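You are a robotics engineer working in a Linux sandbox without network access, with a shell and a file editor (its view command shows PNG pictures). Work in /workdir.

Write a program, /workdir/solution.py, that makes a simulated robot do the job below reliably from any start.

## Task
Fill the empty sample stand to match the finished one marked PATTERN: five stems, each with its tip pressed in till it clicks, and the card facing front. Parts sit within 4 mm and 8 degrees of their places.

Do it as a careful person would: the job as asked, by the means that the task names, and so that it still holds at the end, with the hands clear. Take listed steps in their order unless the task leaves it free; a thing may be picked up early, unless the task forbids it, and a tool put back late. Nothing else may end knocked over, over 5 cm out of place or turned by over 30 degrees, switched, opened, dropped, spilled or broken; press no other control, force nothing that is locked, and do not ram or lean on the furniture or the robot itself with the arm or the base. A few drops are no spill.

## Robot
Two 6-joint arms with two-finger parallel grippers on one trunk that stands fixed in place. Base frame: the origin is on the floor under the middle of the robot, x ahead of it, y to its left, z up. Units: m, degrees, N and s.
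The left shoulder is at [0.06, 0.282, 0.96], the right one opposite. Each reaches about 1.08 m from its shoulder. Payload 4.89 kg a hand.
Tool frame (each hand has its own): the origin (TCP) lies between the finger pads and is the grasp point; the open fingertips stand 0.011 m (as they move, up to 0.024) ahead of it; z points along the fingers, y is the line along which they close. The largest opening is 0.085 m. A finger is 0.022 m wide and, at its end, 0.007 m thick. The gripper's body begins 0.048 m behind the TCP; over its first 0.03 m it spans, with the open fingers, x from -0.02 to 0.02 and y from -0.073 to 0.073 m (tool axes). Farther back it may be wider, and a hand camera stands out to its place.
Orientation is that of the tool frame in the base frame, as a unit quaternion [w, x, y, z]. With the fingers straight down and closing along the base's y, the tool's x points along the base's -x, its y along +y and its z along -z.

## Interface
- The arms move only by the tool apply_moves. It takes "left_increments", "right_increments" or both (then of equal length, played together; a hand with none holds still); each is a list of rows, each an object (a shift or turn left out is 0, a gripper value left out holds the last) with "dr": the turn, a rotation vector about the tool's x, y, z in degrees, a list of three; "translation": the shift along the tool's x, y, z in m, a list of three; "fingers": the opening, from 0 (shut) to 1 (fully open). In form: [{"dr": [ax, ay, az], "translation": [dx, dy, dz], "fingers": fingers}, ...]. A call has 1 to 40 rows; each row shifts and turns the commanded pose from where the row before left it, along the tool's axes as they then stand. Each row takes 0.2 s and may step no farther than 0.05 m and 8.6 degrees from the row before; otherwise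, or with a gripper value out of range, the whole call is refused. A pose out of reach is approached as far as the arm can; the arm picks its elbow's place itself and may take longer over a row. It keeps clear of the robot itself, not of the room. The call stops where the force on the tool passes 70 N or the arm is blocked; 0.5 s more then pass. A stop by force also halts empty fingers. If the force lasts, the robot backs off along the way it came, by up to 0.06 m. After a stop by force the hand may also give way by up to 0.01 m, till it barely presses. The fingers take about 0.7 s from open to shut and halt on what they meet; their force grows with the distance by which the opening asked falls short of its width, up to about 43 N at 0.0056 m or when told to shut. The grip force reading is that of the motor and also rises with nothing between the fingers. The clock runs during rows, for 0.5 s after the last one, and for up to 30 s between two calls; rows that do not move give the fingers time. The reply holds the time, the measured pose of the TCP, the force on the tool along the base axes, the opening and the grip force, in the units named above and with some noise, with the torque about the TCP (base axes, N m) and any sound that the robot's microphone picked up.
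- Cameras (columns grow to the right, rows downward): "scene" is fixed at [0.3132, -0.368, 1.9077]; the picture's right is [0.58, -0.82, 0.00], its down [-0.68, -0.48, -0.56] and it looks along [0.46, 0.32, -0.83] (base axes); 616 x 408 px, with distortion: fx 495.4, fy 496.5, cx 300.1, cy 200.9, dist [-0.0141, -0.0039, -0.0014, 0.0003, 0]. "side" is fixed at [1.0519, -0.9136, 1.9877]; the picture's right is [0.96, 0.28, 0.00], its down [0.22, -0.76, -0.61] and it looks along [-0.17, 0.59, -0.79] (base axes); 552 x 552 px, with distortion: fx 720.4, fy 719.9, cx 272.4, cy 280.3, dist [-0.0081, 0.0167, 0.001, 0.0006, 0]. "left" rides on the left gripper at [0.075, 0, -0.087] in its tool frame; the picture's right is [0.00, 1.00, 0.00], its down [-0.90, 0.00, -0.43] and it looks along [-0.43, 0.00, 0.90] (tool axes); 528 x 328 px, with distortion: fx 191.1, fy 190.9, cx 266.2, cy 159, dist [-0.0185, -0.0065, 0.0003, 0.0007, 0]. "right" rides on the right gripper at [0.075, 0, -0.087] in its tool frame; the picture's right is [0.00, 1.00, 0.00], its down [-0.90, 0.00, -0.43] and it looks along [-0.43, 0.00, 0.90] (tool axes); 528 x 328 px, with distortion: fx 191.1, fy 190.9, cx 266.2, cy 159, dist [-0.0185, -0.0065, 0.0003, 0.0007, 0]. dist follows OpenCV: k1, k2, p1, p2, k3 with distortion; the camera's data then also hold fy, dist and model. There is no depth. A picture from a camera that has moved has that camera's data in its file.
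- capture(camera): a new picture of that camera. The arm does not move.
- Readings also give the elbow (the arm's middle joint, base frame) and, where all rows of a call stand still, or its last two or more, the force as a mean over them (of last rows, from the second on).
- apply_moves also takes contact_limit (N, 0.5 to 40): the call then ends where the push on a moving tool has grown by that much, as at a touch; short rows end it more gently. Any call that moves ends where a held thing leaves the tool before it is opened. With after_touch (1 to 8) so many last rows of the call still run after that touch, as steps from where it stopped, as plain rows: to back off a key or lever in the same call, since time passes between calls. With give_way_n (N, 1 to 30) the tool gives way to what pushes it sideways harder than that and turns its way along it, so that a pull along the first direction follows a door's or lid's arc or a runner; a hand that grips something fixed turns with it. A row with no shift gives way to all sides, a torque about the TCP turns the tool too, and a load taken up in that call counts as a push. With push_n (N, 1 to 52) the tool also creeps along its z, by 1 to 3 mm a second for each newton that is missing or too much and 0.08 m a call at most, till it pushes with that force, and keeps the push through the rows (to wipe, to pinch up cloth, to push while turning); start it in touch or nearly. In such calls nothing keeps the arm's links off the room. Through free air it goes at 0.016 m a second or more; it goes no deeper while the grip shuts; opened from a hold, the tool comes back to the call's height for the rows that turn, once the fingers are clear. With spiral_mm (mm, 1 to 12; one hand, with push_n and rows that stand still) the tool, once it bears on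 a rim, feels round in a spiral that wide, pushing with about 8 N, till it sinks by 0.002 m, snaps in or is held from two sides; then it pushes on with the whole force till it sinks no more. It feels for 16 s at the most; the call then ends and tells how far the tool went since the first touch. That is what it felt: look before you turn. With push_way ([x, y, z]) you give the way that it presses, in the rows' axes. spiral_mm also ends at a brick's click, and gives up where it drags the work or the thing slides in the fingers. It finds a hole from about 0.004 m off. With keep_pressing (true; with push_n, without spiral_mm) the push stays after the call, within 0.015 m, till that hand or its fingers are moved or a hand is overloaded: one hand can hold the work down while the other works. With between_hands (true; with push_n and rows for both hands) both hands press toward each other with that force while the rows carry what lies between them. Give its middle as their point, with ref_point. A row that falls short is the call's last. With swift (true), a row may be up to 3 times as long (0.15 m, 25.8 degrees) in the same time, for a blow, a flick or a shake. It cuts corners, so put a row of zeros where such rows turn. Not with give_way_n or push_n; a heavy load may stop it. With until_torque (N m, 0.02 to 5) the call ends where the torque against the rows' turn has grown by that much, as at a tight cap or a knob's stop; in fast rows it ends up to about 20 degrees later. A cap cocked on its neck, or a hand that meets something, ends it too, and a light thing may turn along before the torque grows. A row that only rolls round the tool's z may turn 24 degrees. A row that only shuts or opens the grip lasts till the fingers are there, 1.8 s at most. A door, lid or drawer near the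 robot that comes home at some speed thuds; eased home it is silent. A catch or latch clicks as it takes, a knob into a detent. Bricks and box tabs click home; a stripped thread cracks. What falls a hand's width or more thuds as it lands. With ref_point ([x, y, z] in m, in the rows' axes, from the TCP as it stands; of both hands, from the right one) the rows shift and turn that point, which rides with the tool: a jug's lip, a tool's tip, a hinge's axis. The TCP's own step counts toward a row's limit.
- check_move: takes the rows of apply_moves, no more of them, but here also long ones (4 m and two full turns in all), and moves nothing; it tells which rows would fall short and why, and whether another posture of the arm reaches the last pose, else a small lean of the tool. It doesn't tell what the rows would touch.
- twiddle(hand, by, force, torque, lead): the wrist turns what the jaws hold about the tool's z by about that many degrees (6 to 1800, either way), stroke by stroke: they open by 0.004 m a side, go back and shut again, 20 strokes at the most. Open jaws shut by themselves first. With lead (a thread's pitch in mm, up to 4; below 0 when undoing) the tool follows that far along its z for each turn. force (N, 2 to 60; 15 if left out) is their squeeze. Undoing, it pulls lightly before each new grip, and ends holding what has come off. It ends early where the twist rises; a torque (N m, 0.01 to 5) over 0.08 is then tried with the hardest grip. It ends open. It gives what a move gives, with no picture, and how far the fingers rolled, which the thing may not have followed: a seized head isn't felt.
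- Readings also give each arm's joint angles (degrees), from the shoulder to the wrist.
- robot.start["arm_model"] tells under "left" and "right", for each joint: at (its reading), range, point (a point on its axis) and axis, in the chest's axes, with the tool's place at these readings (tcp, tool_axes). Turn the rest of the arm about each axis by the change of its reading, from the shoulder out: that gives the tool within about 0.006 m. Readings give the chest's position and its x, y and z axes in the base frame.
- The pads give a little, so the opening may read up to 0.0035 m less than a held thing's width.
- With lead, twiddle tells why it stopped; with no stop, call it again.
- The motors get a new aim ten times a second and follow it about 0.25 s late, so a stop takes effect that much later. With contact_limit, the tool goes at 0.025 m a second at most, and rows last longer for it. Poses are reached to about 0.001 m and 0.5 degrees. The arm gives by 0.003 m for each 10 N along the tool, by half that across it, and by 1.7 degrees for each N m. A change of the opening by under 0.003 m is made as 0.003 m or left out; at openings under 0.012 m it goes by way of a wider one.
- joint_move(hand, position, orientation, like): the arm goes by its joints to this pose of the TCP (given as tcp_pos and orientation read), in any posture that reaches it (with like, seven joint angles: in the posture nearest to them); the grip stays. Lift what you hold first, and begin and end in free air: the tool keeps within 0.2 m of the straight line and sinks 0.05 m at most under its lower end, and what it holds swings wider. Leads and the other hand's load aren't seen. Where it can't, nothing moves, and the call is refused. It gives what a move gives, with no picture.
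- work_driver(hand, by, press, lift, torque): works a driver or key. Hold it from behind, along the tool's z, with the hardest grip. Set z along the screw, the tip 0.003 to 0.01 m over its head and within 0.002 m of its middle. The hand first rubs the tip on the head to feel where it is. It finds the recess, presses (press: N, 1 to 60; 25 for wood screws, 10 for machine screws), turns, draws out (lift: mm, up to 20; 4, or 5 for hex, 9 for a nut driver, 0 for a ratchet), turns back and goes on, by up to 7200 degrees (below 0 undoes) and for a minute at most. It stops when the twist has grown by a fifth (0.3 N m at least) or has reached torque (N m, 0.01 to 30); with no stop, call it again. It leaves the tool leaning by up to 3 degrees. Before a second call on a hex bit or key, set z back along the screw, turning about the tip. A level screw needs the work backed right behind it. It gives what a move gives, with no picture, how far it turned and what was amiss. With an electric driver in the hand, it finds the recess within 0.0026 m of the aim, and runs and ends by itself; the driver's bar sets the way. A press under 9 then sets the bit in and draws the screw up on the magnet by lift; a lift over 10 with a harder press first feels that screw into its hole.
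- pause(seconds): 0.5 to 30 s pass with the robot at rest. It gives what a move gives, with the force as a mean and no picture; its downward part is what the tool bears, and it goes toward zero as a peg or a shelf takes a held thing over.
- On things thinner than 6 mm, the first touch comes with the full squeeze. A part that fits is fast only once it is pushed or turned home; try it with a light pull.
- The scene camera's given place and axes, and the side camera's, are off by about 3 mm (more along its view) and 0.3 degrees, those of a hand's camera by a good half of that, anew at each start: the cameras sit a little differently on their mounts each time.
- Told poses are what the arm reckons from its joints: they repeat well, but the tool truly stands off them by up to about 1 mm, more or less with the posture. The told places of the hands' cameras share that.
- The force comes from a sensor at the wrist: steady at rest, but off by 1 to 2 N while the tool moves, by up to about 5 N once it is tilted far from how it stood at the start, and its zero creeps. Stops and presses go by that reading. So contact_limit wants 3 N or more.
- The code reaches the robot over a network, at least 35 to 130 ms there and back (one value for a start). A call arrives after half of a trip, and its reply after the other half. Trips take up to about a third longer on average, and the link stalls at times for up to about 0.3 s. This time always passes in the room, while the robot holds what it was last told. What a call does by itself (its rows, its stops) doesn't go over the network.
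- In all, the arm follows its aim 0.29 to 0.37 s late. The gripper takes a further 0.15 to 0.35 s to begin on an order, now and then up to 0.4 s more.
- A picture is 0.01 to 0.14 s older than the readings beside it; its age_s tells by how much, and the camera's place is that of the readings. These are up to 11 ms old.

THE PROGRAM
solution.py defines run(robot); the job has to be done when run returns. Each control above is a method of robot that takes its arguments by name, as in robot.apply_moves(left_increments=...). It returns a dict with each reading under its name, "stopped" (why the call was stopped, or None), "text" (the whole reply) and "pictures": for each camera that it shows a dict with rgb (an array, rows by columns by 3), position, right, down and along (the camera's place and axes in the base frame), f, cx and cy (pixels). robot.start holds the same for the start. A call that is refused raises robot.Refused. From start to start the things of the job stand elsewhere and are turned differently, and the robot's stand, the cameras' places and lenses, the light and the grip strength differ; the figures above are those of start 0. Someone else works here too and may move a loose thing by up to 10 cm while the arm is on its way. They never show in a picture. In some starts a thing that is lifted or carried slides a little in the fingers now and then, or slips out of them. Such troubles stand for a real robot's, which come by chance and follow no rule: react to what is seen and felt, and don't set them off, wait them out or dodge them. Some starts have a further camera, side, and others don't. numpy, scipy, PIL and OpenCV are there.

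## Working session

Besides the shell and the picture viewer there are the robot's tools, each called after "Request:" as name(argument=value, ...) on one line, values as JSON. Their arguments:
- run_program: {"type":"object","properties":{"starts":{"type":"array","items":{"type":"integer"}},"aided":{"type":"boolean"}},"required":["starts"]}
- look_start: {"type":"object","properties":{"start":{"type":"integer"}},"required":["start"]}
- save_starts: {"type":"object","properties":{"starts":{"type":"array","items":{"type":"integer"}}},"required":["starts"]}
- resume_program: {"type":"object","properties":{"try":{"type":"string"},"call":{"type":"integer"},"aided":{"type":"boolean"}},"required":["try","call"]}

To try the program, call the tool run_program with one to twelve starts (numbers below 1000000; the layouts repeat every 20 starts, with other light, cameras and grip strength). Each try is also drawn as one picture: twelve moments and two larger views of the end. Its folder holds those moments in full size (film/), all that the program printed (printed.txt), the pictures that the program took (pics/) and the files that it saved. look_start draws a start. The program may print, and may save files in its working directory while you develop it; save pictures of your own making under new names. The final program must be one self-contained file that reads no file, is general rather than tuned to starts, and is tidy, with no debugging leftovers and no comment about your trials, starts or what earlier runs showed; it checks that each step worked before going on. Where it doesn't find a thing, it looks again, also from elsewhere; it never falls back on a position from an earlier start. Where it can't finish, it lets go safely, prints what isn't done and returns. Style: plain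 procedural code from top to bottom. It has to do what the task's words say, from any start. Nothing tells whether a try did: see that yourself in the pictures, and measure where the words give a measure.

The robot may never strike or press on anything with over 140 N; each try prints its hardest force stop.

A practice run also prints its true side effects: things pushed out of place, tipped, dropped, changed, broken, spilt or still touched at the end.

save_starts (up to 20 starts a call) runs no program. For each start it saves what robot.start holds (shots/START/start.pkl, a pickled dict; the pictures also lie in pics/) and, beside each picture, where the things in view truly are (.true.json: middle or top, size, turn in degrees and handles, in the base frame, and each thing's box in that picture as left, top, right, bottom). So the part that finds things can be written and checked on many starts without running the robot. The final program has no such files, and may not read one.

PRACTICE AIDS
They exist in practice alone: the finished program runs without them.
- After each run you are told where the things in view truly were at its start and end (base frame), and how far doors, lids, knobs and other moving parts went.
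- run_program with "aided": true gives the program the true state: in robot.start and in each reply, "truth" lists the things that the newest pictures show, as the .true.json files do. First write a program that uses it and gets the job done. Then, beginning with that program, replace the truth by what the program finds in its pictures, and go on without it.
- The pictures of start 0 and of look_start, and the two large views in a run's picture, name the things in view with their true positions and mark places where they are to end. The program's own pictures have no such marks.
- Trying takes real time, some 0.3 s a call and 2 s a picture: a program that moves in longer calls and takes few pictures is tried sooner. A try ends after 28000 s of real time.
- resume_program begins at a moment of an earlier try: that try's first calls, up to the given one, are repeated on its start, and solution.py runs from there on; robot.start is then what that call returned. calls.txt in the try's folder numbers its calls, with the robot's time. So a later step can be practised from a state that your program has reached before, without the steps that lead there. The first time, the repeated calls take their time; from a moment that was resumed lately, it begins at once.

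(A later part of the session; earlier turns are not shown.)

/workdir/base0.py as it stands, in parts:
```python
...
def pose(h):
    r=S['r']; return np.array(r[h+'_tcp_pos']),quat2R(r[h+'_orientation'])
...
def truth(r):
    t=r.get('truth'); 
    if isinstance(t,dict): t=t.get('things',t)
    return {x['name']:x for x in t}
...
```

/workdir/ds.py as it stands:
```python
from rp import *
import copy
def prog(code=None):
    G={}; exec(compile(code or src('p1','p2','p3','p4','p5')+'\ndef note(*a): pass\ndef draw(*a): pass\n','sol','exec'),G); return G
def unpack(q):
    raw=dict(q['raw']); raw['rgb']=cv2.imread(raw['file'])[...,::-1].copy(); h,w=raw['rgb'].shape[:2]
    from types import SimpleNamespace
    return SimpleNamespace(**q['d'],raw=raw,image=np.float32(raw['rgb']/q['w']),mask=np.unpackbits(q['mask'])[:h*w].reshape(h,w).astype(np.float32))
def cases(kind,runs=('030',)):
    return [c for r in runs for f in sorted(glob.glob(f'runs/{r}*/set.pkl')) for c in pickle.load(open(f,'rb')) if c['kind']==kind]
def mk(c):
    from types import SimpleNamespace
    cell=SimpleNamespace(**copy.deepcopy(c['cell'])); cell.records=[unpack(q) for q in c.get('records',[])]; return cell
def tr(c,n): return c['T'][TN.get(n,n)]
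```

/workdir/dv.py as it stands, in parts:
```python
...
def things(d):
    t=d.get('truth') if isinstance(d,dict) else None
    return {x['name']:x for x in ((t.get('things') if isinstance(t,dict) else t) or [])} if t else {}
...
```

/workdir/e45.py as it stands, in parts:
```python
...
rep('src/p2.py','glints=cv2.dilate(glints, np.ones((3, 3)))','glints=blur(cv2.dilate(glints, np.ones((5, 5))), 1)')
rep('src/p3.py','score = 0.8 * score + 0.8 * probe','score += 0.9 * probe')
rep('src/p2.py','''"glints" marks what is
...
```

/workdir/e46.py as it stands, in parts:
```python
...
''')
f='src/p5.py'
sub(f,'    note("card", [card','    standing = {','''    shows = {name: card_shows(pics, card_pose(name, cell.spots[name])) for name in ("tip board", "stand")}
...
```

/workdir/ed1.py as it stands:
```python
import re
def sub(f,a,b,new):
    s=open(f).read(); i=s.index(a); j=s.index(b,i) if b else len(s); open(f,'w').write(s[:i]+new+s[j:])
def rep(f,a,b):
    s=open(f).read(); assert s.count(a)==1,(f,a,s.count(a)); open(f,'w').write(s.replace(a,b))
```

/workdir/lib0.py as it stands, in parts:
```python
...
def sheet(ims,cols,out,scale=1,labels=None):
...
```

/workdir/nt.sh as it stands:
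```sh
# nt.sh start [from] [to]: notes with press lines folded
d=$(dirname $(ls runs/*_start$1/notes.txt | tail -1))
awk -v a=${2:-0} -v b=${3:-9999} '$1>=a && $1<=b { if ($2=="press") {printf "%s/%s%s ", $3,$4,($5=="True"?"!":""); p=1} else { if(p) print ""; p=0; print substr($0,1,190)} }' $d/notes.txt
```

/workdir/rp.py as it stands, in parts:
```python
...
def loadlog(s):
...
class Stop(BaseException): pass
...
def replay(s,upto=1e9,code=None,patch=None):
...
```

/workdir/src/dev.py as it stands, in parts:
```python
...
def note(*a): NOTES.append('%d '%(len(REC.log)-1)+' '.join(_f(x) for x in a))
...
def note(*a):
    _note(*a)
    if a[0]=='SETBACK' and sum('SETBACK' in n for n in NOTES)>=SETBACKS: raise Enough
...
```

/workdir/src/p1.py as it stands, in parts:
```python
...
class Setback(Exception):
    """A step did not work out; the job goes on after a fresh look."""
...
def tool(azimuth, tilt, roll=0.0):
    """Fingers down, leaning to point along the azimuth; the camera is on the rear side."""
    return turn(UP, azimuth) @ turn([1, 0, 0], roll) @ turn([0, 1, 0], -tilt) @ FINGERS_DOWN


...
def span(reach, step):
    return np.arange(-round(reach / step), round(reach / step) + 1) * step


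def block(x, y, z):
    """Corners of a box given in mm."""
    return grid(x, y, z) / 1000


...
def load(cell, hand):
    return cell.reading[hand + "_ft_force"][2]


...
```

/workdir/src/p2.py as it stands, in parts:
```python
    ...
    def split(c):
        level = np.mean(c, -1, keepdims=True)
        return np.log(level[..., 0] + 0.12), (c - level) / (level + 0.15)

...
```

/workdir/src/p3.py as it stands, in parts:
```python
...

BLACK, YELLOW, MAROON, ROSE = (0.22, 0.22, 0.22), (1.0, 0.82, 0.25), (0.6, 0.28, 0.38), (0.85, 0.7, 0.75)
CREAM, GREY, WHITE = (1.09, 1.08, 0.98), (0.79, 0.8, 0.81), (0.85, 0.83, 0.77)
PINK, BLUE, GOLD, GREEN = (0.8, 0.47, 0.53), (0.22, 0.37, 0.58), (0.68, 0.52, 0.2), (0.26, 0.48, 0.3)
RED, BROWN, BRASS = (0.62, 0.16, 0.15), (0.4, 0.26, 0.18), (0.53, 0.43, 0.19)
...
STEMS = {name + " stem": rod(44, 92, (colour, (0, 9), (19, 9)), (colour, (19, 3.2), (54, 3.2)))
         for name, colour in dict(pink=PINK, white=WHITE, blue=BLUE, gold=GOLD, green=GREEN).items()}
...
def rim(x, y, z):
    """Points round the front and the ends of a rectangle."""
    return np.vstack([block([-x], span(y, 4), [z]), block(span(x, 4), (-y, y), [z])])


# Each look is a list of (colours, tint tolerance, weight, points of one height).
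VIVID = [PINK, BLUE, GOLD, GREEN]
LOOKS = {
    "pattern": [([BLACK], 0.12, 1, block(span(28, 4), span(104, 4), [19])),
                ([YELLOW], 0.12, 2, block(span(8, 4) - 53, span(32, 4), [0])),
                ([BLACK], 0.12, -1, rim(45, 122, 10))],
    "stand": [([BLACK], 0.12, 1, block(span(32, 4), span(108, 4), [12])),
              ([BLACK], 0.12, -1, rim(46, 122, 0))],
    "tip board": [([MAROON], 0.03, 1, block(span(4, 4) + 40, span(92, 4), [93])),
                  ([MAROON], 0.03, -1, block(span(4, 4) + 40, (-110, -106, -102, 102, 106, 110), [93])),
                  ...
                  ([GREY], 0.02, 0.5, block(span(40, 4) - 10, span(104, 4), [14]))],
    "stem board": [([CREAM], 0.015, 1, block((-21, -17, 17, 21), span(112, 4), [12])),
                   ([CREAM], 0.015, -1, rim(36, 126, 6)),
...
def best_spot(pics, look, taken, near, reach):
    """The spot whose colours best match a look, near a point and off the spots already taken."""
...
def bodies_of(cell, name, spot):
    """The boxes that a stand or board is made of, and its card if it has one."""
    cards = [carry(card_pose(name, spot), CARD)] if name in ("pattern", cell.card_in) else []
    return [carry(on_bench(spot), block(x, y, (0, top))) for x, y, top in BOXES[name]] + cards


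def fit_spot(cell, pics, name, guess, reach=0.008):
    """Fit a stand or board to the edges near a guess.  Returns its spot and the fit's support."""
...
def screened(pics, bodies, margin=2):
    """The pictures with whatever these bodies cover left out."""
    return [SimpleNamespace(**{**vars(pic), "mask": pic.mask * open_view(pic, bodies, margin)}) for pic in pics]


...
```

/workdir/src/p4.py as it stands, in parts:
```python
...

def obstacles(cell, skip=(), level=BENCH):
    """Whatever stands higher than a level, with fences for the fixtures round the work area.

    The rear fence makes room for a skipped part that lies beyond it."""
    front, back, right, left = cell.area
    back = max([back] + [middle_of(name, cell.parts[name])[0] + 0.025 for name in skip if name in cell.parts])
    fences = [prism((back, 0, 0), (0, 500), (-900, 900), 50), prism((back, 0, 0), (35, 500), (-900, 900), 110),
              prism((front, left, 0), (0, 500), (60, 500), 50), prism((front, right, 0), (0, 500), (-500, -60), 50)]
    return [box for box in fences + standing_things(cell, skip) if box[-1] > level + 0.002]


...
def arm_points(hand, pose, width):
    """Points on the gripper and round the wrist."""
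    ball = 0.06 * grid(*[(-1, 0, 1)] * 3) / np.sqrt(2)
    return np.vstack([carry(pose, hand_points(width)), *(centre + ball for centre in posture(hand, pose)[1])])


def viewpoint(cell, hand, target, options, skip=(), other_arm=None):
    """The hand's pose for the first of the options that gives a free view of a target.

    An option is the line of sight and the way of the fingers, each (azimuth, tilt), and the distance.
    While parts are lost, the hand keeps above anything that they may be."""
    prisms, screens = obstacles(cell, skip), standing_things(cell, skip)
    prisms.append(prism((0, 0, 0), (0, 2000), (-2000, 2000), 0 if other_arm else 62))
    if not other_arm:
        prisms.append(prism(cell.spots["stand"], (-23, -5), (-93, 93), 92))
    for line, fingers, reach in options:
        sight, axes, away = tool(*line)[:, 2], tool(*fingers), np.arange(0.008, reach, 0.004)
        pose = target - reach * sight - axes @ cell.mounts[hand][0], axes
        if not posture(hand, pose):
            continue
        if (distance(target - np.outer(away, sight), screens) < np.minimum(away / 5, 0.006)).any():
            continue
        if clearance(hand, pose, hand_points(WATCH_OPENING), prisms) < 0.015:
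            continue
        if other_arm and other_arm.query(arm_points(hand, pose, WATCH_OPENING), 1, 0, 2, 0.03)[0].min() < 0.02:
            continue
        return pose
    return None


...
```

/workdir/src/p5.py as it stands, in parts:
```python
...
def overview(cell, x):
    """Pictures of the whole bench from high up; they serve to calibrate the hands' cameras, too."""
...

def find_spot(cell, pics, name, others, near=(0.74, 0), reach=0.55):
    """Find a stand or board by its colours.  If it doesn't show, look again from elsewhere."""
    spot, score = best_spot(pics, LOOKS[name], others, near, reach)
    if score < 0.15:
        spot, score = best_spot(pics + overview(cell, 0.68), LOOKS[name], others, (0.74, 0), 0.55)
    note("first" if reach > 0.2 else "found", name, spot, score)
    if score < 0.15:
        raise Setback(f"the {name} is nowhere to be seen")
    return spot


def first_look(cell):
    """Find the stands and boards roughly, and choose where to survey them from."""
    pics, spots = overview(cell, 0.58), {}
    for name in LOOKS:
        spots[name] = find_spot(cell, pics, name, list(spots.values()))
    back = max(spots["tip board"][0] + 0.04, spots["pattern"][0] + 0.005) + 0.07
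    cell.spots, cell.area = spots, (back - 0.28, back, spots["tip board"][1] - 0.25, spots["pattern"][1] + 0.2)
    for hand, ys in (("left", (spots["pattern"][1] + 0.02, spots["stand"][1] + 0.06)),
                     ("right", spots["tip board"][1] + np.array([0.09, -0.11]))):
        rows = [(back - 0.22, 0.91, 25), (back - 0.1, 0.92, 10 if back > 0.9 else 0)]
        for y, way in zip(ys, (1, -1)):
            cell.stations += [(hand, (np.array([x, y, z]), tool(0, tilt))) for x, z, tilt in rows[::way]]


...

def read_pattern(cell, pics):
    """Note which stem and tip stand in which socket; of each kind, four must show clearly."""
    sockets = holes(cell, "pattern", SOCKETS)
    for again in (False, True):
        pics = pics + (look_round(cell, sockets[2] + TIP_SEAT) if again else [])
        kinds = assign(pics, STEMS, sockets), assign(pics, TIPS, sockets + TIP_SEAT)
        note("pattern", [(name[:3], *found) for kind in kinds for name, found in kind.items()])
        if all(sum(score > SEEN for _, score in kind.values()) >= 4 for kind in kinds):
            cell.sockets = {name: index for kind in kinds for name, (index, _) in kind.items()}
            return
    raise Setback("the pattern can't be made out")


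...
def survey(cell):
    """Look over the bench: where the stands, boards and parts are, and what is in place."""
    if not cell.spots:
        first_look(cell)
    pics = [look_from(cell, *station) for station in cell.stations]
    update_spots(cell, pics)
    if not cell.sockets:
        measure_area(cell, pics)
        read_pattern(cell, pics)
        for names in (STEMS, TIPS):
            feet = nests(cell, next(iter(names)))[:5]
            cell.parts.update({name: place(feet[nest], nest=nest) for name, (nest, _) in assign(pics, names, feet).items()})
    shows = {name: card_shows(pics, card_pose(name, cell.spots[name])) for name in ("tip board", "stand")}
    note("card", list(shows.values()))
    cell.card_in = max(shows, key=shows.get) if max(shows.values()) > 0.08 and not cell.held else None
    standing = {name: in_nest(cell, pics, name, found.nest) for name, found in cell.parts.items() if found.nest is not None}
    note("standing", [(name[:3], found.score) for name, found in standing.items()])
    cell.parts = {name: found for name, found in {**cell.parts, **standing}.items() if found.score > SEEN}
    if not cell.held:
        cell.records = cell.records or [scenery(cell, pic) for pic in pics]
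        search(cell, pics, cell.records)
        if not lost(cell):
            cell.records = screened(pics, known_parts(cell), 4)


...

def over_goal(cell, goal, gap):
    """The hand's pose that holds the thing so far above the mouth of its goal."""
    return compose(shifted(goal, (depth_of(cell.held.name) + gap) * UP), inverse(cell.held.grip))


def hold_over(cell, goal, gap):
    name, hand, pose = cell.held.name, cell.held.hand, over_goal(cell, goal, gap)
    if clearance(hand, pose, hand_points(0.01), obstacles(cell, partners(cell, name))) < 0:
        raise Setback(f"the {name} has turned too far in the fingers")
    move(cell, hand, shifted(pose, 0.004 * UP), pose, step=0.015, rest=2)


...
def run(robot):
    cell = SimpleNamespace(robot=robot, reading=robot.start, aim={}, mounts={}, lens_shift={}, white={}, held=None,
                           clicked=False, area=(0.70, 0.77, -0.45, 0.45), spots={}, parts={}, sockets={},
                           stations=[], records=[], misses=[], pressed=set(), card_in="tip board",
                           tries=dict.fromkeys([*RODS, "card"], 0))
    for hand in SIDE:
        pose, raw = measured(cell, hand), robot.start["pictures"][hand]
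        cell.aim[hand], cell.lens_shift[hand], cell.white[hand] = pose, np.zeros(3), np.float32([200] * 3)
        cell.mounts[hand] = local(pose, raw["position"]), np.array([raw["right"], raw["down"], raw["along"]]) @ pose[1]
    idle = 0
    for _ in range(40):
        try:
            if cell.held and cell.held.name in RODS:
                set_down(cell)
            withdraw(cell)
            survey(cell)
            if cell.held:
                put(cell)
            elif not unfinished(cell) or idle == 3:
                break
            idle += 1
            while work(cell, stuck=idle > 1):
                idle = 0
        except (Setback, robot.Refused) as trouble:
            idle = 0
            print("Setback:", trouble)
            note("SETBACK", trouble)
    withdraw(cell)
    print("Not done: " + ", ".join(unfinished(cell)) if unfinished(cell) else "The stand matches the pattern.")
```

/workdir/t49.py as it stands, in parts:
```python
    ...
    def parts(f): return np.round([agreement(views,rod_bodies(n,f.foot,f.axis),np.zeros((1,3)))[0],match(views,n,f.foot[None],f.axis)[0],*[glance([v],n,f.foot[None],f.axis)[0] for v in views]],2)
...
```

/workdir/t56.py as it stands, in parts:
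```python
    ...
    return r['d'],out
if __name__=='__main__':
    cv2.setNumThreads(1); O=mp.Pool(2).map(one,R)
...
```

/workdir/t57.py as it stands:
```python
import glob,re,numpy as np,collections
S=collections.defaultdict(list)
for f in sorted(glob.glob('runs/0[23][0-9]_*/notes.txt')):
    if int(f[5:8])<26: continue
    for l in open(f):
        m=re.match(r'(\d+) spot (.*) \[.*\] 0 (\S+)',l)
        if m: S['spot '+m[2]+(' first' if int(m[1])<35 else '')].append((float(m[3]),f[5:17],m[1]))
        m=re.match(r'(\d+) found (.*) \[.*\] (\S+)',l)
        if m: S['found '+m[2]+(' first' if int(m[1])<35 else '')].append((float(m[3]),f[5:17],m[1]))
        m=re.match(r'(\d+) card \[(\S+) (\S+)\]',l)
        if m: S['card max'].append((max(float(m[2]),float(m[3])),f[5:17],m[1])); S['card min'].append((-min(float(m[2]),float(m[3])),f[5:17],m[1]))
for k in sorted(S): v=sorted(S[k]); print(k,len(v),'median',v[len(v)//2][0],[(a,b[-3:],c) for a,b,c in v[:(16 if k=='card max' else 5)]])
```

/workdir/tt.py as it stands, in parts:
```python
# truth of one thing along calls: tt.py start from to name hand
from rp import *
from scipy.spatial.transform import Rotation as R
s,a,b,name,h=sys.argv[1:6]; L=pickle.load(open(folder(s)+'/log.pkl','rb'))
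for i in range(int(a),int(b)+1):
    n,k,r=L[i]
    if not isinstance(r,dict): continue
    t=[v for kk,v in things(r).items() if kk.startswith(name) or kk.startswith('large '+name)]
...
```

```bash
cd /workdir && cp -r src src_old7 && cat >> t57.py <<'E'
print([(a,b[-3:],c) for a,b,c in sorted(S['card max']) if 0.012<a<0.13])
E
python3 t57.py | tail -1
cat > e50.py <<'E'
from ed1 import *
rep('src/p3.py','''BLACK, YELLOW, MAROON, ROSE = (0.22, 0.22, 0.22), (1.0, 0.82, 0.25), (0.6, 0.28, 0.38), (0.85, 0.7, 0.75)
CREAM, GREY, WHITE = (1.09, 1.08, 0.98), (0.79, 0.8, 0.81), (0.85, 0.83, 0.77)
''','''BLACK, YELLOW, MAROON = (0.22, 0.22, 0.22), (1.0, 0.82, 0.25), (0.6, 0.28, 0.38)
CREAM, GREY, WHITE = (1.09, 1.08, 0.98), (0.72, 0.74, 0.76), (0.85, 0.83, 0.77)
''')
sub('src/p3.py','    "tip board": [([MAROON], 0.03, 1,','    "stem board": [([CREAM], 0.015, 1,','''    "tip board": [(CARD_BAND, 0.02, 1, block(span(4, 4) + 40, span(92, 4), [93])),
                  (CARD_BAND, 0.02, -1, block(span(4, 4) + 40, (-114, -110, -106, 106, 110, 114), [93])),
                  (CARD_FACE, 0.012, 1, block([40], span(92, 4), [45])),
                  (CARD_FACE, 0.012, -1, block(span(8, 4) + 16, span(92, 4), [14])),
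                  ([GREY], 0.02, 0.5, block(span(40, 4) - 10, span(104, 4), [14])),
                  ([GREY], 0.02, -0.5, rim(68, 126, 0))],
''')
rep('src/p3.py','''VIVID = [PINK, BLUE, GOLD, GREEN]
''','''VIVID = [PINK, BLUE, GOLD, GREEN]
CARD_BAND = [MAROON, (0.58, 0.44, 0.49), (0.78, 0.6, 0.66)]
CARD_FACE = [(0.7, 0.62, 0.65), (1.0, 0.91, 0.93)]
''')
sub('src/p5.py','def find_spot(','def read_pattern(','''def find_spot(cell, pics, name, spots, near=(0.74, 0), reach=0.55):
    """Find a stand or board by its colours, off the other spots.  If it doesn't show, look again from elsewhere."""
    others = {key: spot for key, spot in spots.items() if key != name}
    cards = [bodies_of(cell, "pattern", others["pattern"])[-1]] if "pattern" in others else []
    spot, score = best_spot(screened(pics, cards), LOOKS[name], others.values(), near, reach)
    if score < 0.15:
        pics = pics + overview(cell, 0.68)
        spot, score = best_spot(screened(pics, cards), LOOKS[name], others.values(), (0.74, 0), 0.55)
    note("first" if reach > 0.2 else "found", name, spot, score)
    if score < 0.15:
        raise Setback(f"the {name} is nowhere to be seen")
    return spot


def first_look(cell):
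    """Find the stands and boards roughly, and choose where to survey them from."""
    cell.spots, cell.stations = {}, []
    pics, spots = overview(cell, (0.58, 0.5, 0.66)[cell.setbacks % 3]), {}
    for name in LOOKS:
        spots[name] = find_spot(cell, pics, name, spots)
    back = max(spots["tip board"][0] + 0.04, spots["pattern"][0] + 0.005) + 0.07
    cell.spots, cell.area = spots, (back - 0.28, back, spots["tip board"][1] - 0.25, spots["pattern"][1] + 0.2)
    for hand, ys in (("left", (spots["pattern"][1] + 0.02, spots["stand"][1] + 0.06)),
                     ("right", spots["tip board"][1] + np.array([0.09, -0.11]))):
        rows = [(back - 0.22, 0.91, 25), (back - 0.1, 0.92, 10 if back > 0.9 else 0)]
        for y, way in zip(ys, (1, -1)):
            cell.stations += [(hand, (np.array([x, y, z]), tool(0, tilt))) for x, z, tilt in rows[::way]]


def update_spots(cell, pics):
    """Measure the stands and boards.  A board is looked for afresh only while it bears what marks it out."""
    stocked = not cell.sockets or any(name in STEMS and found.nest in range(5) for name, found in cell.parts.items())
    for name, spot in list(cell.spots.items()):
        if {"tip board": cell.card_in == name, "stem board": stocked}.get(name, True):
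            spot = find_spot(cell, pics, name, cell.spots, spot, 0.13)
        nearest = sorted(pics, key=lambda pic: np.linalg.norm(pic.eye[:2] - spot[:2] + [0.08, 0]))[:3]
        cell.spots[name], support = fit_spot(cell, nearest, name, spot)
        note("spot", name, cell.spots[name], 0, support)
        if support < 0.3 and not cell.sockets:
            raise Setback(f"the {name} is not where it seemed to be")


''')
rep('src/p5.py','''    if not cell.spots:
        first_look(cell)''','''    if not cell.sockets:
        first_look(cell)''')
rep('src/p5.py','''            idle = 0
            print("Setback:", trouble)''','''            idle, cell.setbacks = 0, cell.setbacks + 1
            print("Setback:", trouble)''')
rep('src/p5.py','clicked=False, area','clicked=False, setbacks=0, area')
E
python3 e50.py; cat > t58.py <<'E'
# replay the first survey with the present code
from ds import *
import multiprocessing as mp
code=src('p1','p2','p3','p4','p5','dev')
def one(d):
    G=replay(d,upto=31,code=code,patch=lambda G:G.update(search=lambda *a:(_ for _ in ()).throw(Stop())))
    T=G['REC'].truth['tip board']; out=[d[-3:]]
    for n in G['NOTES']:
        if 'tip board' in n or 'SETB' in n or 'card' in n: out.append(n.split(None,1)[1].replace('tip board ',''))
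    return ' | '.join(out)+' true %s %s'%(T['centre'][:2],T['yaw']+90)
if __name__=='__main__':
    cv2.setNumThreads(1)
    for o in mp.Pool(2).imap(one,[d for r in sys.argv[1:] for d in sorted(glob.glob(f'runs/{r}*'))]): print(o)
E
export OMP_NUM_THREADS=1 OPENBLAS_NUM_THREADS=1; time python3 t58.py 031 033 032_start202
```

```text
[(0.066, '192', '29'), (0.092, '192', '305'), (0.129, '183', '29')]
replay stops at 3
180 | first [0.860 -0.380 3.0] 1.8 | found [0.860 -0.380 0.000] 1.8 | spot [0.866 -0.380 0.319] 0 0.623 | card [0.189 0.004] true [0.866, -0.38] 0.0
181 | first [0.864 -0.280 0.000] 2.0 | found [0.868 -0.280 0.000] 1.7 | spot [0.867 -0.280 -0.874] 0 0.781 | card [0.219 0.007] true [0.867, -0.28] -1.0
182 | first [0.664 -0.284 3.0] 1.4 | found [0.660 -0.280 0.000] 1.5 | spot [0.666 -0.280 -0.235] 0 0.574 | card [0.293 0.007] true [0.666, -0.28] 0.0
183 | first [0.764 -0.212 3.0] 1.7 | found [0.764 -0.212 3.0] 1.4 | spot [0.763 -0.211 3.8] 0 0.668 | card [0.129 0.005] true [0.764, -0.211] 4.0
184 | first [0.860 -0.228 0.000] 1.8 | found [0.864 -0.228 0.000] 1.8 | spot [0.865 -0.229 -0.049] 0 0.501 | card [0.190 0.005] true [0.866, -0.23] 0.0
185 | first [0.860 -0.376 0.000] 1.7 | found [0.864 -0.380 0.000] 1.6 | spot [0.865 -0.380 0.053] 0 0.781 | card [0.223 0.005] true [0.866, -0.38] 0.0
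186 | first [0.860 -0.232 3.0] 1.7 | found [0.864 -0.232 0.000] 1.4 | spot [0.864 -0.230 -0.060] 0 0.785 | card [0.151 0.005] true [0.866, -0.23] 0.0
187 | first [0.660 -0.180 0.000] 1.8 | found [0.660 -0.180 0.000] 1.8 | spot [0.665 -0.180 -0.111] 0 0.740 | card [0.262 0.005] true [0.666, -0.18] 0.0
198 | first [0.856 -0.368 0.000] 1.8 | found [0.860 -0.368 0.000] 1.5 | spot [0.862 -0.371 0.191] 0 0.855 | card [0.268 0.005] true [0.862, -0.37] 0.0
199 | first [0.752 -0.320 -3.0] 1.8 | found [0.756 -0.320 -3.0] 1.7 | spot [0.757 -0.324 -1.6] 0 0.485 | card [0.215 0.006] true [0.758, -0.324] -2.0
188 | first [0.808 -0.232 0.000] 1.6 | found [0.812 -0.232 0.000] 1.6 | spot [0.813 -0.233 1.2] 0 0.881 | card [0.244 0.008] true [0.814, -0.233] 1.0
189 | first [0.764 -0.280 0.000] 1.9 | found [0.764 -0.284 0.000] 1.6 | spot [0.766 -0.281 -0.081] 0 0.610 | card [0.244 0.007] true [0.766, -0.28] 0.0
190 | first [0.704 -0.348 3.0] 1.6 | found [0.716 -0.352 3.0] 1.7 | spot [0.717 -0.351 3.9] 0 0.722 | card [0.220 0.005] true [0.717, -0.351] 4.0
191 | first [0.852 -0.240 3.0] 1.9 | found [0.856 -0.240 3.0] 1.8 | spot [0.858 -0.243 3.0] 0 0.674 | card [0.174 0.005] true [0.859, -0.243] 3.0
192 | first [0.760 -0.348 9.0] 1.5 | found [0.760 -0.348 6.0] 1.4 | spot [0.761 -0.347 6.6] 0 0.579 | card [0.124 0.005] true [0.761, -0.346] 7.0
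193 | first [0.764 -0.384 3.0] 1.9 | found [0.764 -0.380 0.000] 1.8 | spot [0.765 -0.381 0.000] 0 0.509 | card [0.155 0.006] true [0.766, -0.38] 0.0
194 | first [0.812 -0.164 -9.0] 1.9 | found [0.812 -0.168 -9.0] 1.7 | spot [0.814 -0.166 -10.0] 0 0.618 | card [0.251 0.007] true [0.814, -0.167] -9.0
195 | first [0.664 -0.328 0.000] 1.5 | found [0.660 -0.328 0.000] 1.6 | spot [0.663 -0.329 -0.162] 0 0.601 | card [0.207 0.005] true [0.666, -0.33] 0.0
196 | first [0.812 -0.332 0.000] 1.8 | found [0.808 -0.328 0.000] 1.6 | spot [0.816 -0.331 0.222] 0 0.777 | card [0.303 0.006] true [0.816, -0.33] 0.0
197 | first [0.808 -0.236 3.0] 1.8 | found [0.812 -0.236 3.0] 1.6 | spot [0.812 -0.236 2.8] 0 0.749 | card [0.238 0.007] true [0.813, -0.236] 3.0
202 true [0.666, -0.28] 0.0
real	1m31.251s
user	2m45.868s
sys	0m4.053s
```

```bash
cd /workdir && sed -i 's/max(shows.values()) > 0.08/max(shows.values()) > 0.05/' src/p5.py; sh nt.sh 188 385 415 | cut -c1-170; python3 tt.py 188 392 410 header right | cut -c1-190; for s in 189 190 191 192 193 194 195 196 197; do echo $s $(grep -E "INJECT|held card|pick card" runs/033_start$s/notes.txt | cut -c1-75 | head -5 | tr '\n' ';'); done
```

```text
3.1/5.7 4.4/5.1 6.0/4.6 6.4/4.5 7.2/3.2 8.5/2.9 9.2/2.7 6.2/-0.251! 
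397 sight card 0.823 [0.001 -0.001 0.112]
400 pick card right False -0.191
401 width 2.1
402 lift -1.2 2.1
403 lift -0.300 2.1
404 lift -0.900 2.1
408 goal card 0.631 0.911 [0.022 0.639 -0.457] [-0.172 0.072 0.235] [-0.488 -0.443 -1.2]
408 SETBACK the card has turned too far in the fingers
409 INJECT card
410 SETBACK the card slipped out of the fingers
392 apply r 3 [ 0.833 -0.089  0.83 ] z [ 0.61  0.35 -0.71] o 7.1 [-2.4  0.3  5.1] snap (array([ 0.854, -0.232,  0.808]), 0, array([  57., -133.,  -21.])) 
393 apply r 4 [ 0.833 -0.09   0.83 ] z [ 0.61  0.35 -0.71] o 7.1 [-2.4  0.2  2.2]  (array([ 0.854, -0.232,  0.808]), 0, array([  57., -133.,  -21.])) 
394 apply r 1 [ 0.833 -0.09   0.829] z [ 0.61  0.35 -0.71] o 22.3 [-2.4  0.  -1.6]  (array([ 0.854, -0.232,  0.808]), 0, array([  56., -133.,  -21.])) 
395 apply l 24 [ 0.833 -0.089  0.829] z [ 0.61  0.35 -0.71] o 22.3 [-2.  -0.2 -0.4]  (array([ 0.854, -0.232,  0.808]), 0, array([  56., -133.,  -22.])) 
396 apply r 18 [ 0.853 -0.235  0.893] z [-0.    0.26 -0.97] o 50.4 [-1.4  1.4 -1.1]  (array([ 0.854, -0.232,  0.808]), 0, array([19., -1., 83.])) 
189 469 pick card right False 0.700;477 INJECT card;
190 497 pick card right False 0.200;525 pick card right False 0.100;533 INJECT card;
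191 439 pick card left False 0.087;443 INJECT card;
192 639 pick card right False -0.100;641 INJECT card;667 held card 0.927 0 0.595 [-1.0 0.345 0.978] [-0.159 0.412 0.142];670 held card 0.940 0 0.597 [-1.6 0.394 1.3] [-0.085 0.761 0.148];673 held card 0.941 0 0.544 [-1.4 0.297 1.2] [-0.260 0.592 0.142];
193 374 pick card right False -0.291;378 INJECT card;
194 364 pick card right False 0.615;372 INJECT card;
195 536 pick card right False 0.500;544 INJECT card;
196 331 pick card right False 0.309;342 held card 0.903 0 0.684 [1.9 1.3 -2.0] [0.432 -1.5 0.099];342 INJECT card;369 held card 0.656 0 0.593 [-1.8 0.960 -4.5] [0.767 1.5 0.020];372 held card 0.664 0 0.504 [-1.8 1.2 -4.3] [0.720 1.4 0.183];
197 461 pick card right False 0.070;463 INJECT card;489 held card 0.748 0 0.665 [-1.6 0.200 0.581] [0.341 0.494 0.386];492 held card 0.839 0 0.608 [-1.3 0.427 0.412] [0.337 0.535 0.169];536 held card 0.691 0 0.496 [-1.4 0.825 0.385] [0.732 0.402 0.281];Traceback (most recent call last):
  File "/workdir/tt.py", line 9, in <module>
    w,x,y,z=r[h+'_orientation']; M=R.from_quat([x,y,z,w]).as_matrix(); p=np.array(r[h+'_tcp_pos'])
            ~^^^^^^^^^^^^^^^^^^
KeyError: 'right_orientation'
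```

```bash
cd /workdir && cat > t59.py <<'E'
from ds import *
def patch(G):
    ho=G['hold_over']
    def hold_over(cell,goal,gap):
        if cell.held.name=='card':
            h=cell.held.hand; pose=G['over_goal'](cell,goal,gap); print(h,pose[0],pose[1][:,2],G['clearance'](h,pose,G['hand_points'](0.01),G['obstacles'](cell,['card'])))
            for dz in(-0.028,-0.01,0,0.01,0.02,0.03,0.04): p=G['posture'](h,G['shifted'](pose,dz*G['UP'])); print(dz,p and p[0])
            print(cell.reading['right_joint angles']); raise Stop
        return ho(cell,goal,gap)
    G['hold_over']=hold_over
replay(188,patch=patch)
E
python3 t59.py; sh nt.sh 190 490 530 | cut -c1-150; python3 - <<'E'
from rp import *
L=pickle.load(open('runs/033_start190/log.pkl','rb'))
for i in range(496,504):
    n,k,r=L[i]; t=things(r).get('header card'); print(i,n,len(next(iter(k.values()))),r.get('right_tcp_pos'),r.get('right_opening'),r.get('stopped'),t and (t['centre'],t['tilt']),r.get('heard'))
E
```

```text
Setback: the mascara brush is no longer where it was
right [0.878 0.006 0.886] [-0.025  0.258 -0.966] -1.0
-0.028 [ 15.272  69.867  22.9    95.356  75.22  -79.944]
-0.01 [ 15.272  69.691  20.622  92.903  75.22  -79.944]
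0 [ 15.272  69.721  19.1    91.411  75.22  -79.944]
0.01 [ 15.272  69.87   17.336  89.796  75.22  -79.944]
0.02 [ 15.272  70.179  15.247  88.016  75.22  -79.944]
0.03 None
0.04 None
[15.3, 69.9, 0.0, 14.6, 87.1, 75.1, -80.1]
494 sight card 0.769 [-0.001 -0.000 0.190]
497 pick card right False 0.200
498 width 2.0
499 lift -0.700 2.0
500 lift -0.700 2.0
501 lift -0.900 2.0
502 SETBACK the card slipped out of the fingers
520 found pattern [0.754 0.223 6.0] 2.0
520 spot pattern [0.754 0.227 6.8] 0 0.723
520 found stand [0.700 -0.058 3.0] 0.570
520 spot stand [0.700 -0.054 2.8] 0 0.738
520 spot tip board [0.717 -0.351 4.0] 0 0.450
520 spot stem board [0.615 0.193 1.7] 0 0.795
520 card [0.220 0.005]
520 standing [[pin 0.614] [whi 0.544] [blu 0.661] [gol 0.496] [gre 0.554] [mas 0.545] [sil 0.687] [flo 0.524] [ste 0.486] [lip 0.475]]
522 sight card 0.741 [-0.001 0.000 -0.014]
525 pick card right False 0.100
526 width 2.0
527 lift -0.900 2.0
528 lift -1.1 2.0
529 lift -0.900 2.0
496 apply_moves 9 [0.7558, -0.3483, 0.8619] 0.02 None ([0.757, -0.348, 0.808], 0) None
497 apply_moves 5 [0.7563, -0.3484, 0.8542] 0.02 None ([0.757, -0.348, 0.808], 0) None
498 apply_moves 1 [0.7567, -0.3484, 0.8541] 0.002 None ([0.757, -0.348, 0.808], 0) None
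499 apply_moves 5 [0.7566, -0.3483, 0.8626] 0.002 None ([0.757, -0.348, 0.816], 0) None
500 apply_moves 5 [0.7567, -0.3482, 0.87] 0.002 None ([0.757, -0.348, 0.824], 0) None
501 apply_moves 5 [0.7567, -0.3483, 0.8787] 0.002 None ([0.757, -0.348, 0.833], 0) None
502 apply_moves 16 [0.7514, -0.3054, 0.9652] 0.0 stopped in row 5 (right hand): the held thing left the tool; the commanded pose is now the measured one ([0.757, -0.348, 0.808], 0) None
503 apply_moves 16 [0.4494, -0.4999, 0.9998] 0.0 None ([0.757, -0.348, 0.808], 0) None
```

```bash
cd /workdir && sh nt.sh 192 660 722 | cut -c1-120 | head -30; echo; sh nt.sh 197 484 700 | cut -c1-120 | grep -v "found\|spot\|standing" | head -50; sed -i "s/    if not isinstance(r,dict): continue/    if not isinstance(r,dict) or h+'_orientation' not in r: continue/" tt.py
```

```text
660 found pattern [0.822 0.179 0.000] 1.9
660 spot pattern [0.822 0.175 -0.600] 0 0.583
660 found stand [0.766 -0.100 -6.0] 0.560
660 spot stand [0.766 -0.096 -7.4] 0 0.699
660 spot tip board [0.762 -0.347 6.9] 0 0.502
660 spot stem board [0.657 0.214 -22.9] 0 0.730
660 card [0.001 0.004]
660 standing [[flo 0.732] [pin 0.677] [whi 0.732] [gol 0.558] [gre 0.504] [mas 0.394] [sil 0.628] [ste 0.562] [lip 0.615
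664 goal card 0.424 0.908 [0.954 -0.819 -2.6] [-0.042 0.031 -0.575] [-0.227 0.594 -0.179]
667 held card 0.927 0 0.595 [-1.0 0.345 0.978] [-0.159 0.412 0.142]
670 held card 0.940 0 0.597 [-1.6 0.394 1.3] [-0.085 0.761 0.148]
673 held card 0.941 0 0.544 [-1.4 0.297 1.2] [-0.260 0.592 0.142]
674 peck [0.000 0.000]
675 lower True 19.2
677 peck [1.6 -0.400]
678 lower True 19.4
680 peck [-1.6 -0.400]
681 lower True 19.3
683 peck [0.000 1.2]
684 lower True 19.3
686 peck [0.000 -1.6]
687 lower True 19.3
689 peck [-2.0 1.2]
690 lower True 19.4
694 goal card 0.386 0.894 [1.1 -0.911 -2.7] [-0.060 0.038 -0.605] [-0.240 0.286 -0.201]
697 held card 0.995 0 0.530 [-0.812 -0.062 1.7] [-0.027 0.270 0.244]
700 held card 0.970 0 0.534 [-0.855 0.452 0.691] [-0.316 0.291 0.228]
703 held card 0.963 0 0.550 [-0.873 0.269 0.807] [-0.748 0.309 0.226]
704 peck [0.000 0.000]
705 lower True 19.2

486 goal card 0.671 0.785 [0.003 0.404 -0.860] [-0.037 -0.034 -0.220] [0.359 -0.243 -0.010]
489 held card 0.748 0 0.665 [-1.6 0.200 0.581] [0.341 0.494 0.386]
492 held card 0.839 0 0.608 [-1.3 0.427 0.412] [0.337 0.535 0.169]
493 peck [0.000 0.000]
494 lower True 17.3
496 peck [1.6 -0.400]
497 lower True 17.2
499 peck [-1.6 -0.400]
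500 lower True 16.8
502 peck [0.000 1.2]
503 lower True 16.8
505 peck [0.000 -1.6]
506 lower True 16.8
508 peck [-2.0 1.2]
509 lower True 16.9
510 SETBACK the card has turned too far in the fingers
529 card [0.005 0.007]
533 goal card 0.728 0.812 [-0.051 0.314 -0.999] [-0.082 -0.046 -0.108] [0.726 -0.068 0.128]
536 held card 0.691 0 0.496 [-1.4 0.825 0.385] [0.732 0.402 0.281]
539 held card 0.795 0 0.561 [-1.3 0.974 0.203] [0.669 0.485 0.202]
540 peck [0.000 0.000]
541 lower True 17.0
543 peck [1.6 -0.400]
544 lower True 16.9
546 peck [-1.6 -0.400]
547 lower True 16.8
549 peck [0.000 1.2]
550 lower True 16.9
552 peck [0.000 -1.6]
553 lower True 16.6
555 peck [-2.0 1.2]
556 lower True 16.8
557 SETBACK the card has turned too far in the fingers
576 card [0.005 0.008]
580 goal card 0.636 0.808 [0.219 0.344 -0.855] [-0.103 -0.023 -0.329] [0.471 -0.066 -0.355]
583 held card 0.718 0 0.527 [-0.996 3.8 -1.8] [-0.678 0.692 -0.073]
586 held card 0.724 0 0.573 [-0.934 4.1 -1.4] [-0.188 0.641 -0.090]
587 peck [0.000 0.000]
588 lower True 24.0
590 peck [1.6 -0.400]
591 lower True 23.7
593 peck [-1.6 -0.400]
594 lower True 23.6
596 peck [0.000 1.2]
597 lower True 23.9
599 peck [0.000 -1.6]
600 lower True 23.8
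602 peck [-2.0 1.2]
603 lower True 23.5
604 SETBACK the card has turned too far in the fingers
```

```bash
cd /workdir && cat > t60.py <<'E'
# natural slides of the card in the fingers, from the truth
from rp import *
from scipy.spatial.transform import Rotation as R
for d in sorted(glob.glob('runs/0[23]*/log.pkl')):
    if int(d[5:8])<20: continue
    L=pickle.load(open(d,'rb')); N=open(os.path.dirname(d)+'/notes.txt').read()
    if 'INJECT card' in N: continue
    for h in('left','right'):
        P=[]
        for i,(n,k,r) in enumerate(L):
            if isinstance(r,dict) and h+'_orientation' in r and 0.0012<r[h+'_opening']<0.003 and 'header card' in things(r):
                w,x,y,z=r[h+'_orientation']; M=R.from_quat([x,y,z,w]).as_matrix(); t=things(r)['header card']
                P.append((i,*((np.array(t['centre'])-r[h+'_tcp_pos'])@M*1000),t['tilt']))
        if P:
            P=np.array(P); t=[things(r)['header card'] for n,k,r in L if isinstance(r,dict) and 'header card' in things(r)][-1]; s=[things(r)['empty sample stand'] for n,k,r in L if isinstance(r,dict) and 'empty sample stand' in things(r)][-1]
            a=np.radians(s['yaw']+90); e=(np.array(t['centre'])-s['centre'])[:2]@np.array([[np.cos(a),-np.sin(a)],[np.sin(a),np.cos(a)]])*1000-[22,0]
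            print(d[5:17],h[0],len(P),np.ptp(P[:,1:4],axis=0).round(0),P[:,4].max(),'end',e.round(1),t['centre'][2],t['tilt'],t['yaw']-s['yaw'])
E
python3 t60.py
```

```text
020_start125 r 39 [1. 1. 1.] 2.0 end [ 0.  -0.5] 0.813 0 0.0
020_start131 l 8 [1. 1. 1.] 0.0 end [-0.4 -0.2] 0.813 0 0.0
020_start134 r 9 [1. 1. 1.] 0.0 end [ 3.5 -0.3] 0.813 5 0.0
020_start136 r 8 [1. 1. 1.] 0.0 end [0.4 1.1] 0.813 0 0.0
026_start121 r 10 [1. 1. 1.] 1.0 end [1.  0.4] 0.813 1 0.0
026_start130 r 11 [1. 1. 1.] 0.0 end [ 0.  -0.5] 0.813 0 0.0
026_start133 r 9 [1. 1. 1.] 1.0 end [-0.6 -0.1] 0.813 0 0.0
026_start137 r 9 [1. 1. 1.] 0.0 end [0.8 0.9] 0.813 0 0.0
026_start138 r 9 [1. 1. 1.] 0.0 end [0.6 0.5] 0.813 0 0.0
026_start139 r 18 [1. 1. 1.] 2.0 end [0.1 0.3] 0.813 0 0.0
026_start143 r 16 [1. 1. 5.] 1.0 end [-3. -1.] 0.813 5 0.0
026_start149 r 25 [1. 1. 1.] 2.0 end [-3.  -1.3] 0.813 4 0.0
028_start142 r 18 [1. 1. 1.] 1.0 end [-0.6  0.1] 0.813 0 0.0
028_start144 r 9 [1. 1. 1.] 1.0 end [0.  0.5] 0.813 0 0.0
030_start160 r 18 [1. 1. 1.] 1.0 end [2.2 0.1] 0.813 4 0.0
030_start163 r 11 [1. 1. 1.] 1.0 end [-0.   0.4] 0.813 0 0.0
030_start165 r 14 [0. 1. 1.] 2.0 end [-0.9  0.5] 0.813 0 0.0
030_start178 r 9 [1. 1. 1.] 1.0 end [0.6 0.1] 0.813 0 0.0
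030_start179 r 9 [1. 1. 1.] 0.0 end [ 1.2 -1. ] 0.813 0 0.0
031_start180 r 11 [1. 1. 1.] 2.0 end [0.3 1.7] 0.813 0 1.0
031_start181 r 16 [1. 1. 1.] 1.0 end [3.  1.3] 0.813 4 0.0
031_start182 r 36 [1. 1. 1.] 3.0 end [3.2 0.8] 0.813 5 0.0
031_start183 r 10 [1. 1. 1.] 1.0 end [0. 0.] 0.813 0 0.0
031_start184 r 9 [1. 1. 1.] 1.0 end [ 0.2 -1.5] 0.813 0 0.0
031_start185 r 9 [1. 1. 1.] 2.0 end [3.2 0.8] 0.813 5 0.0
031_start186 r 9 [1. 1. 1.] 1.0 end [-1.8 -0.5] 0.813 2 0.0
031_start187 r 9 [1. 1. 0.] 2.0 end [3. 0.] 0.813 5 0.0
031_start198 r 9 [0. 1. 1.] 0.0 end [ 0.8 -0.5] 0.813 0 0.0
031_start199 r 9 [1. 1. 1.] 1.0 end [ 1.2 -0.2] 0.813 2 0.0
032_start206 r 8 [ 71. 118. 153.] 0.0 end [  54.3 -260.6] 0.808 0 7.0
```

```bash
cd /workdir && cat > t61.py <<'E'
from ds import *
ims=[];lab=[]
for s,calls in((192,(665,667)),(197,(487,489))):
    L=loadlog(s)
    for i in range(calls[0],calls[1]+1):
        n,k,r=L[i]
        if n=='capture':
            for c,p in r['pictures'].items(): ims.append(p['rgb'][::-1,::-1]); lab.append(f'{s} {i} {c}')
sheet(ims,2,'v/a.png',1.3,lab)
E
python3 t61.py
```

```text
(no output)
```

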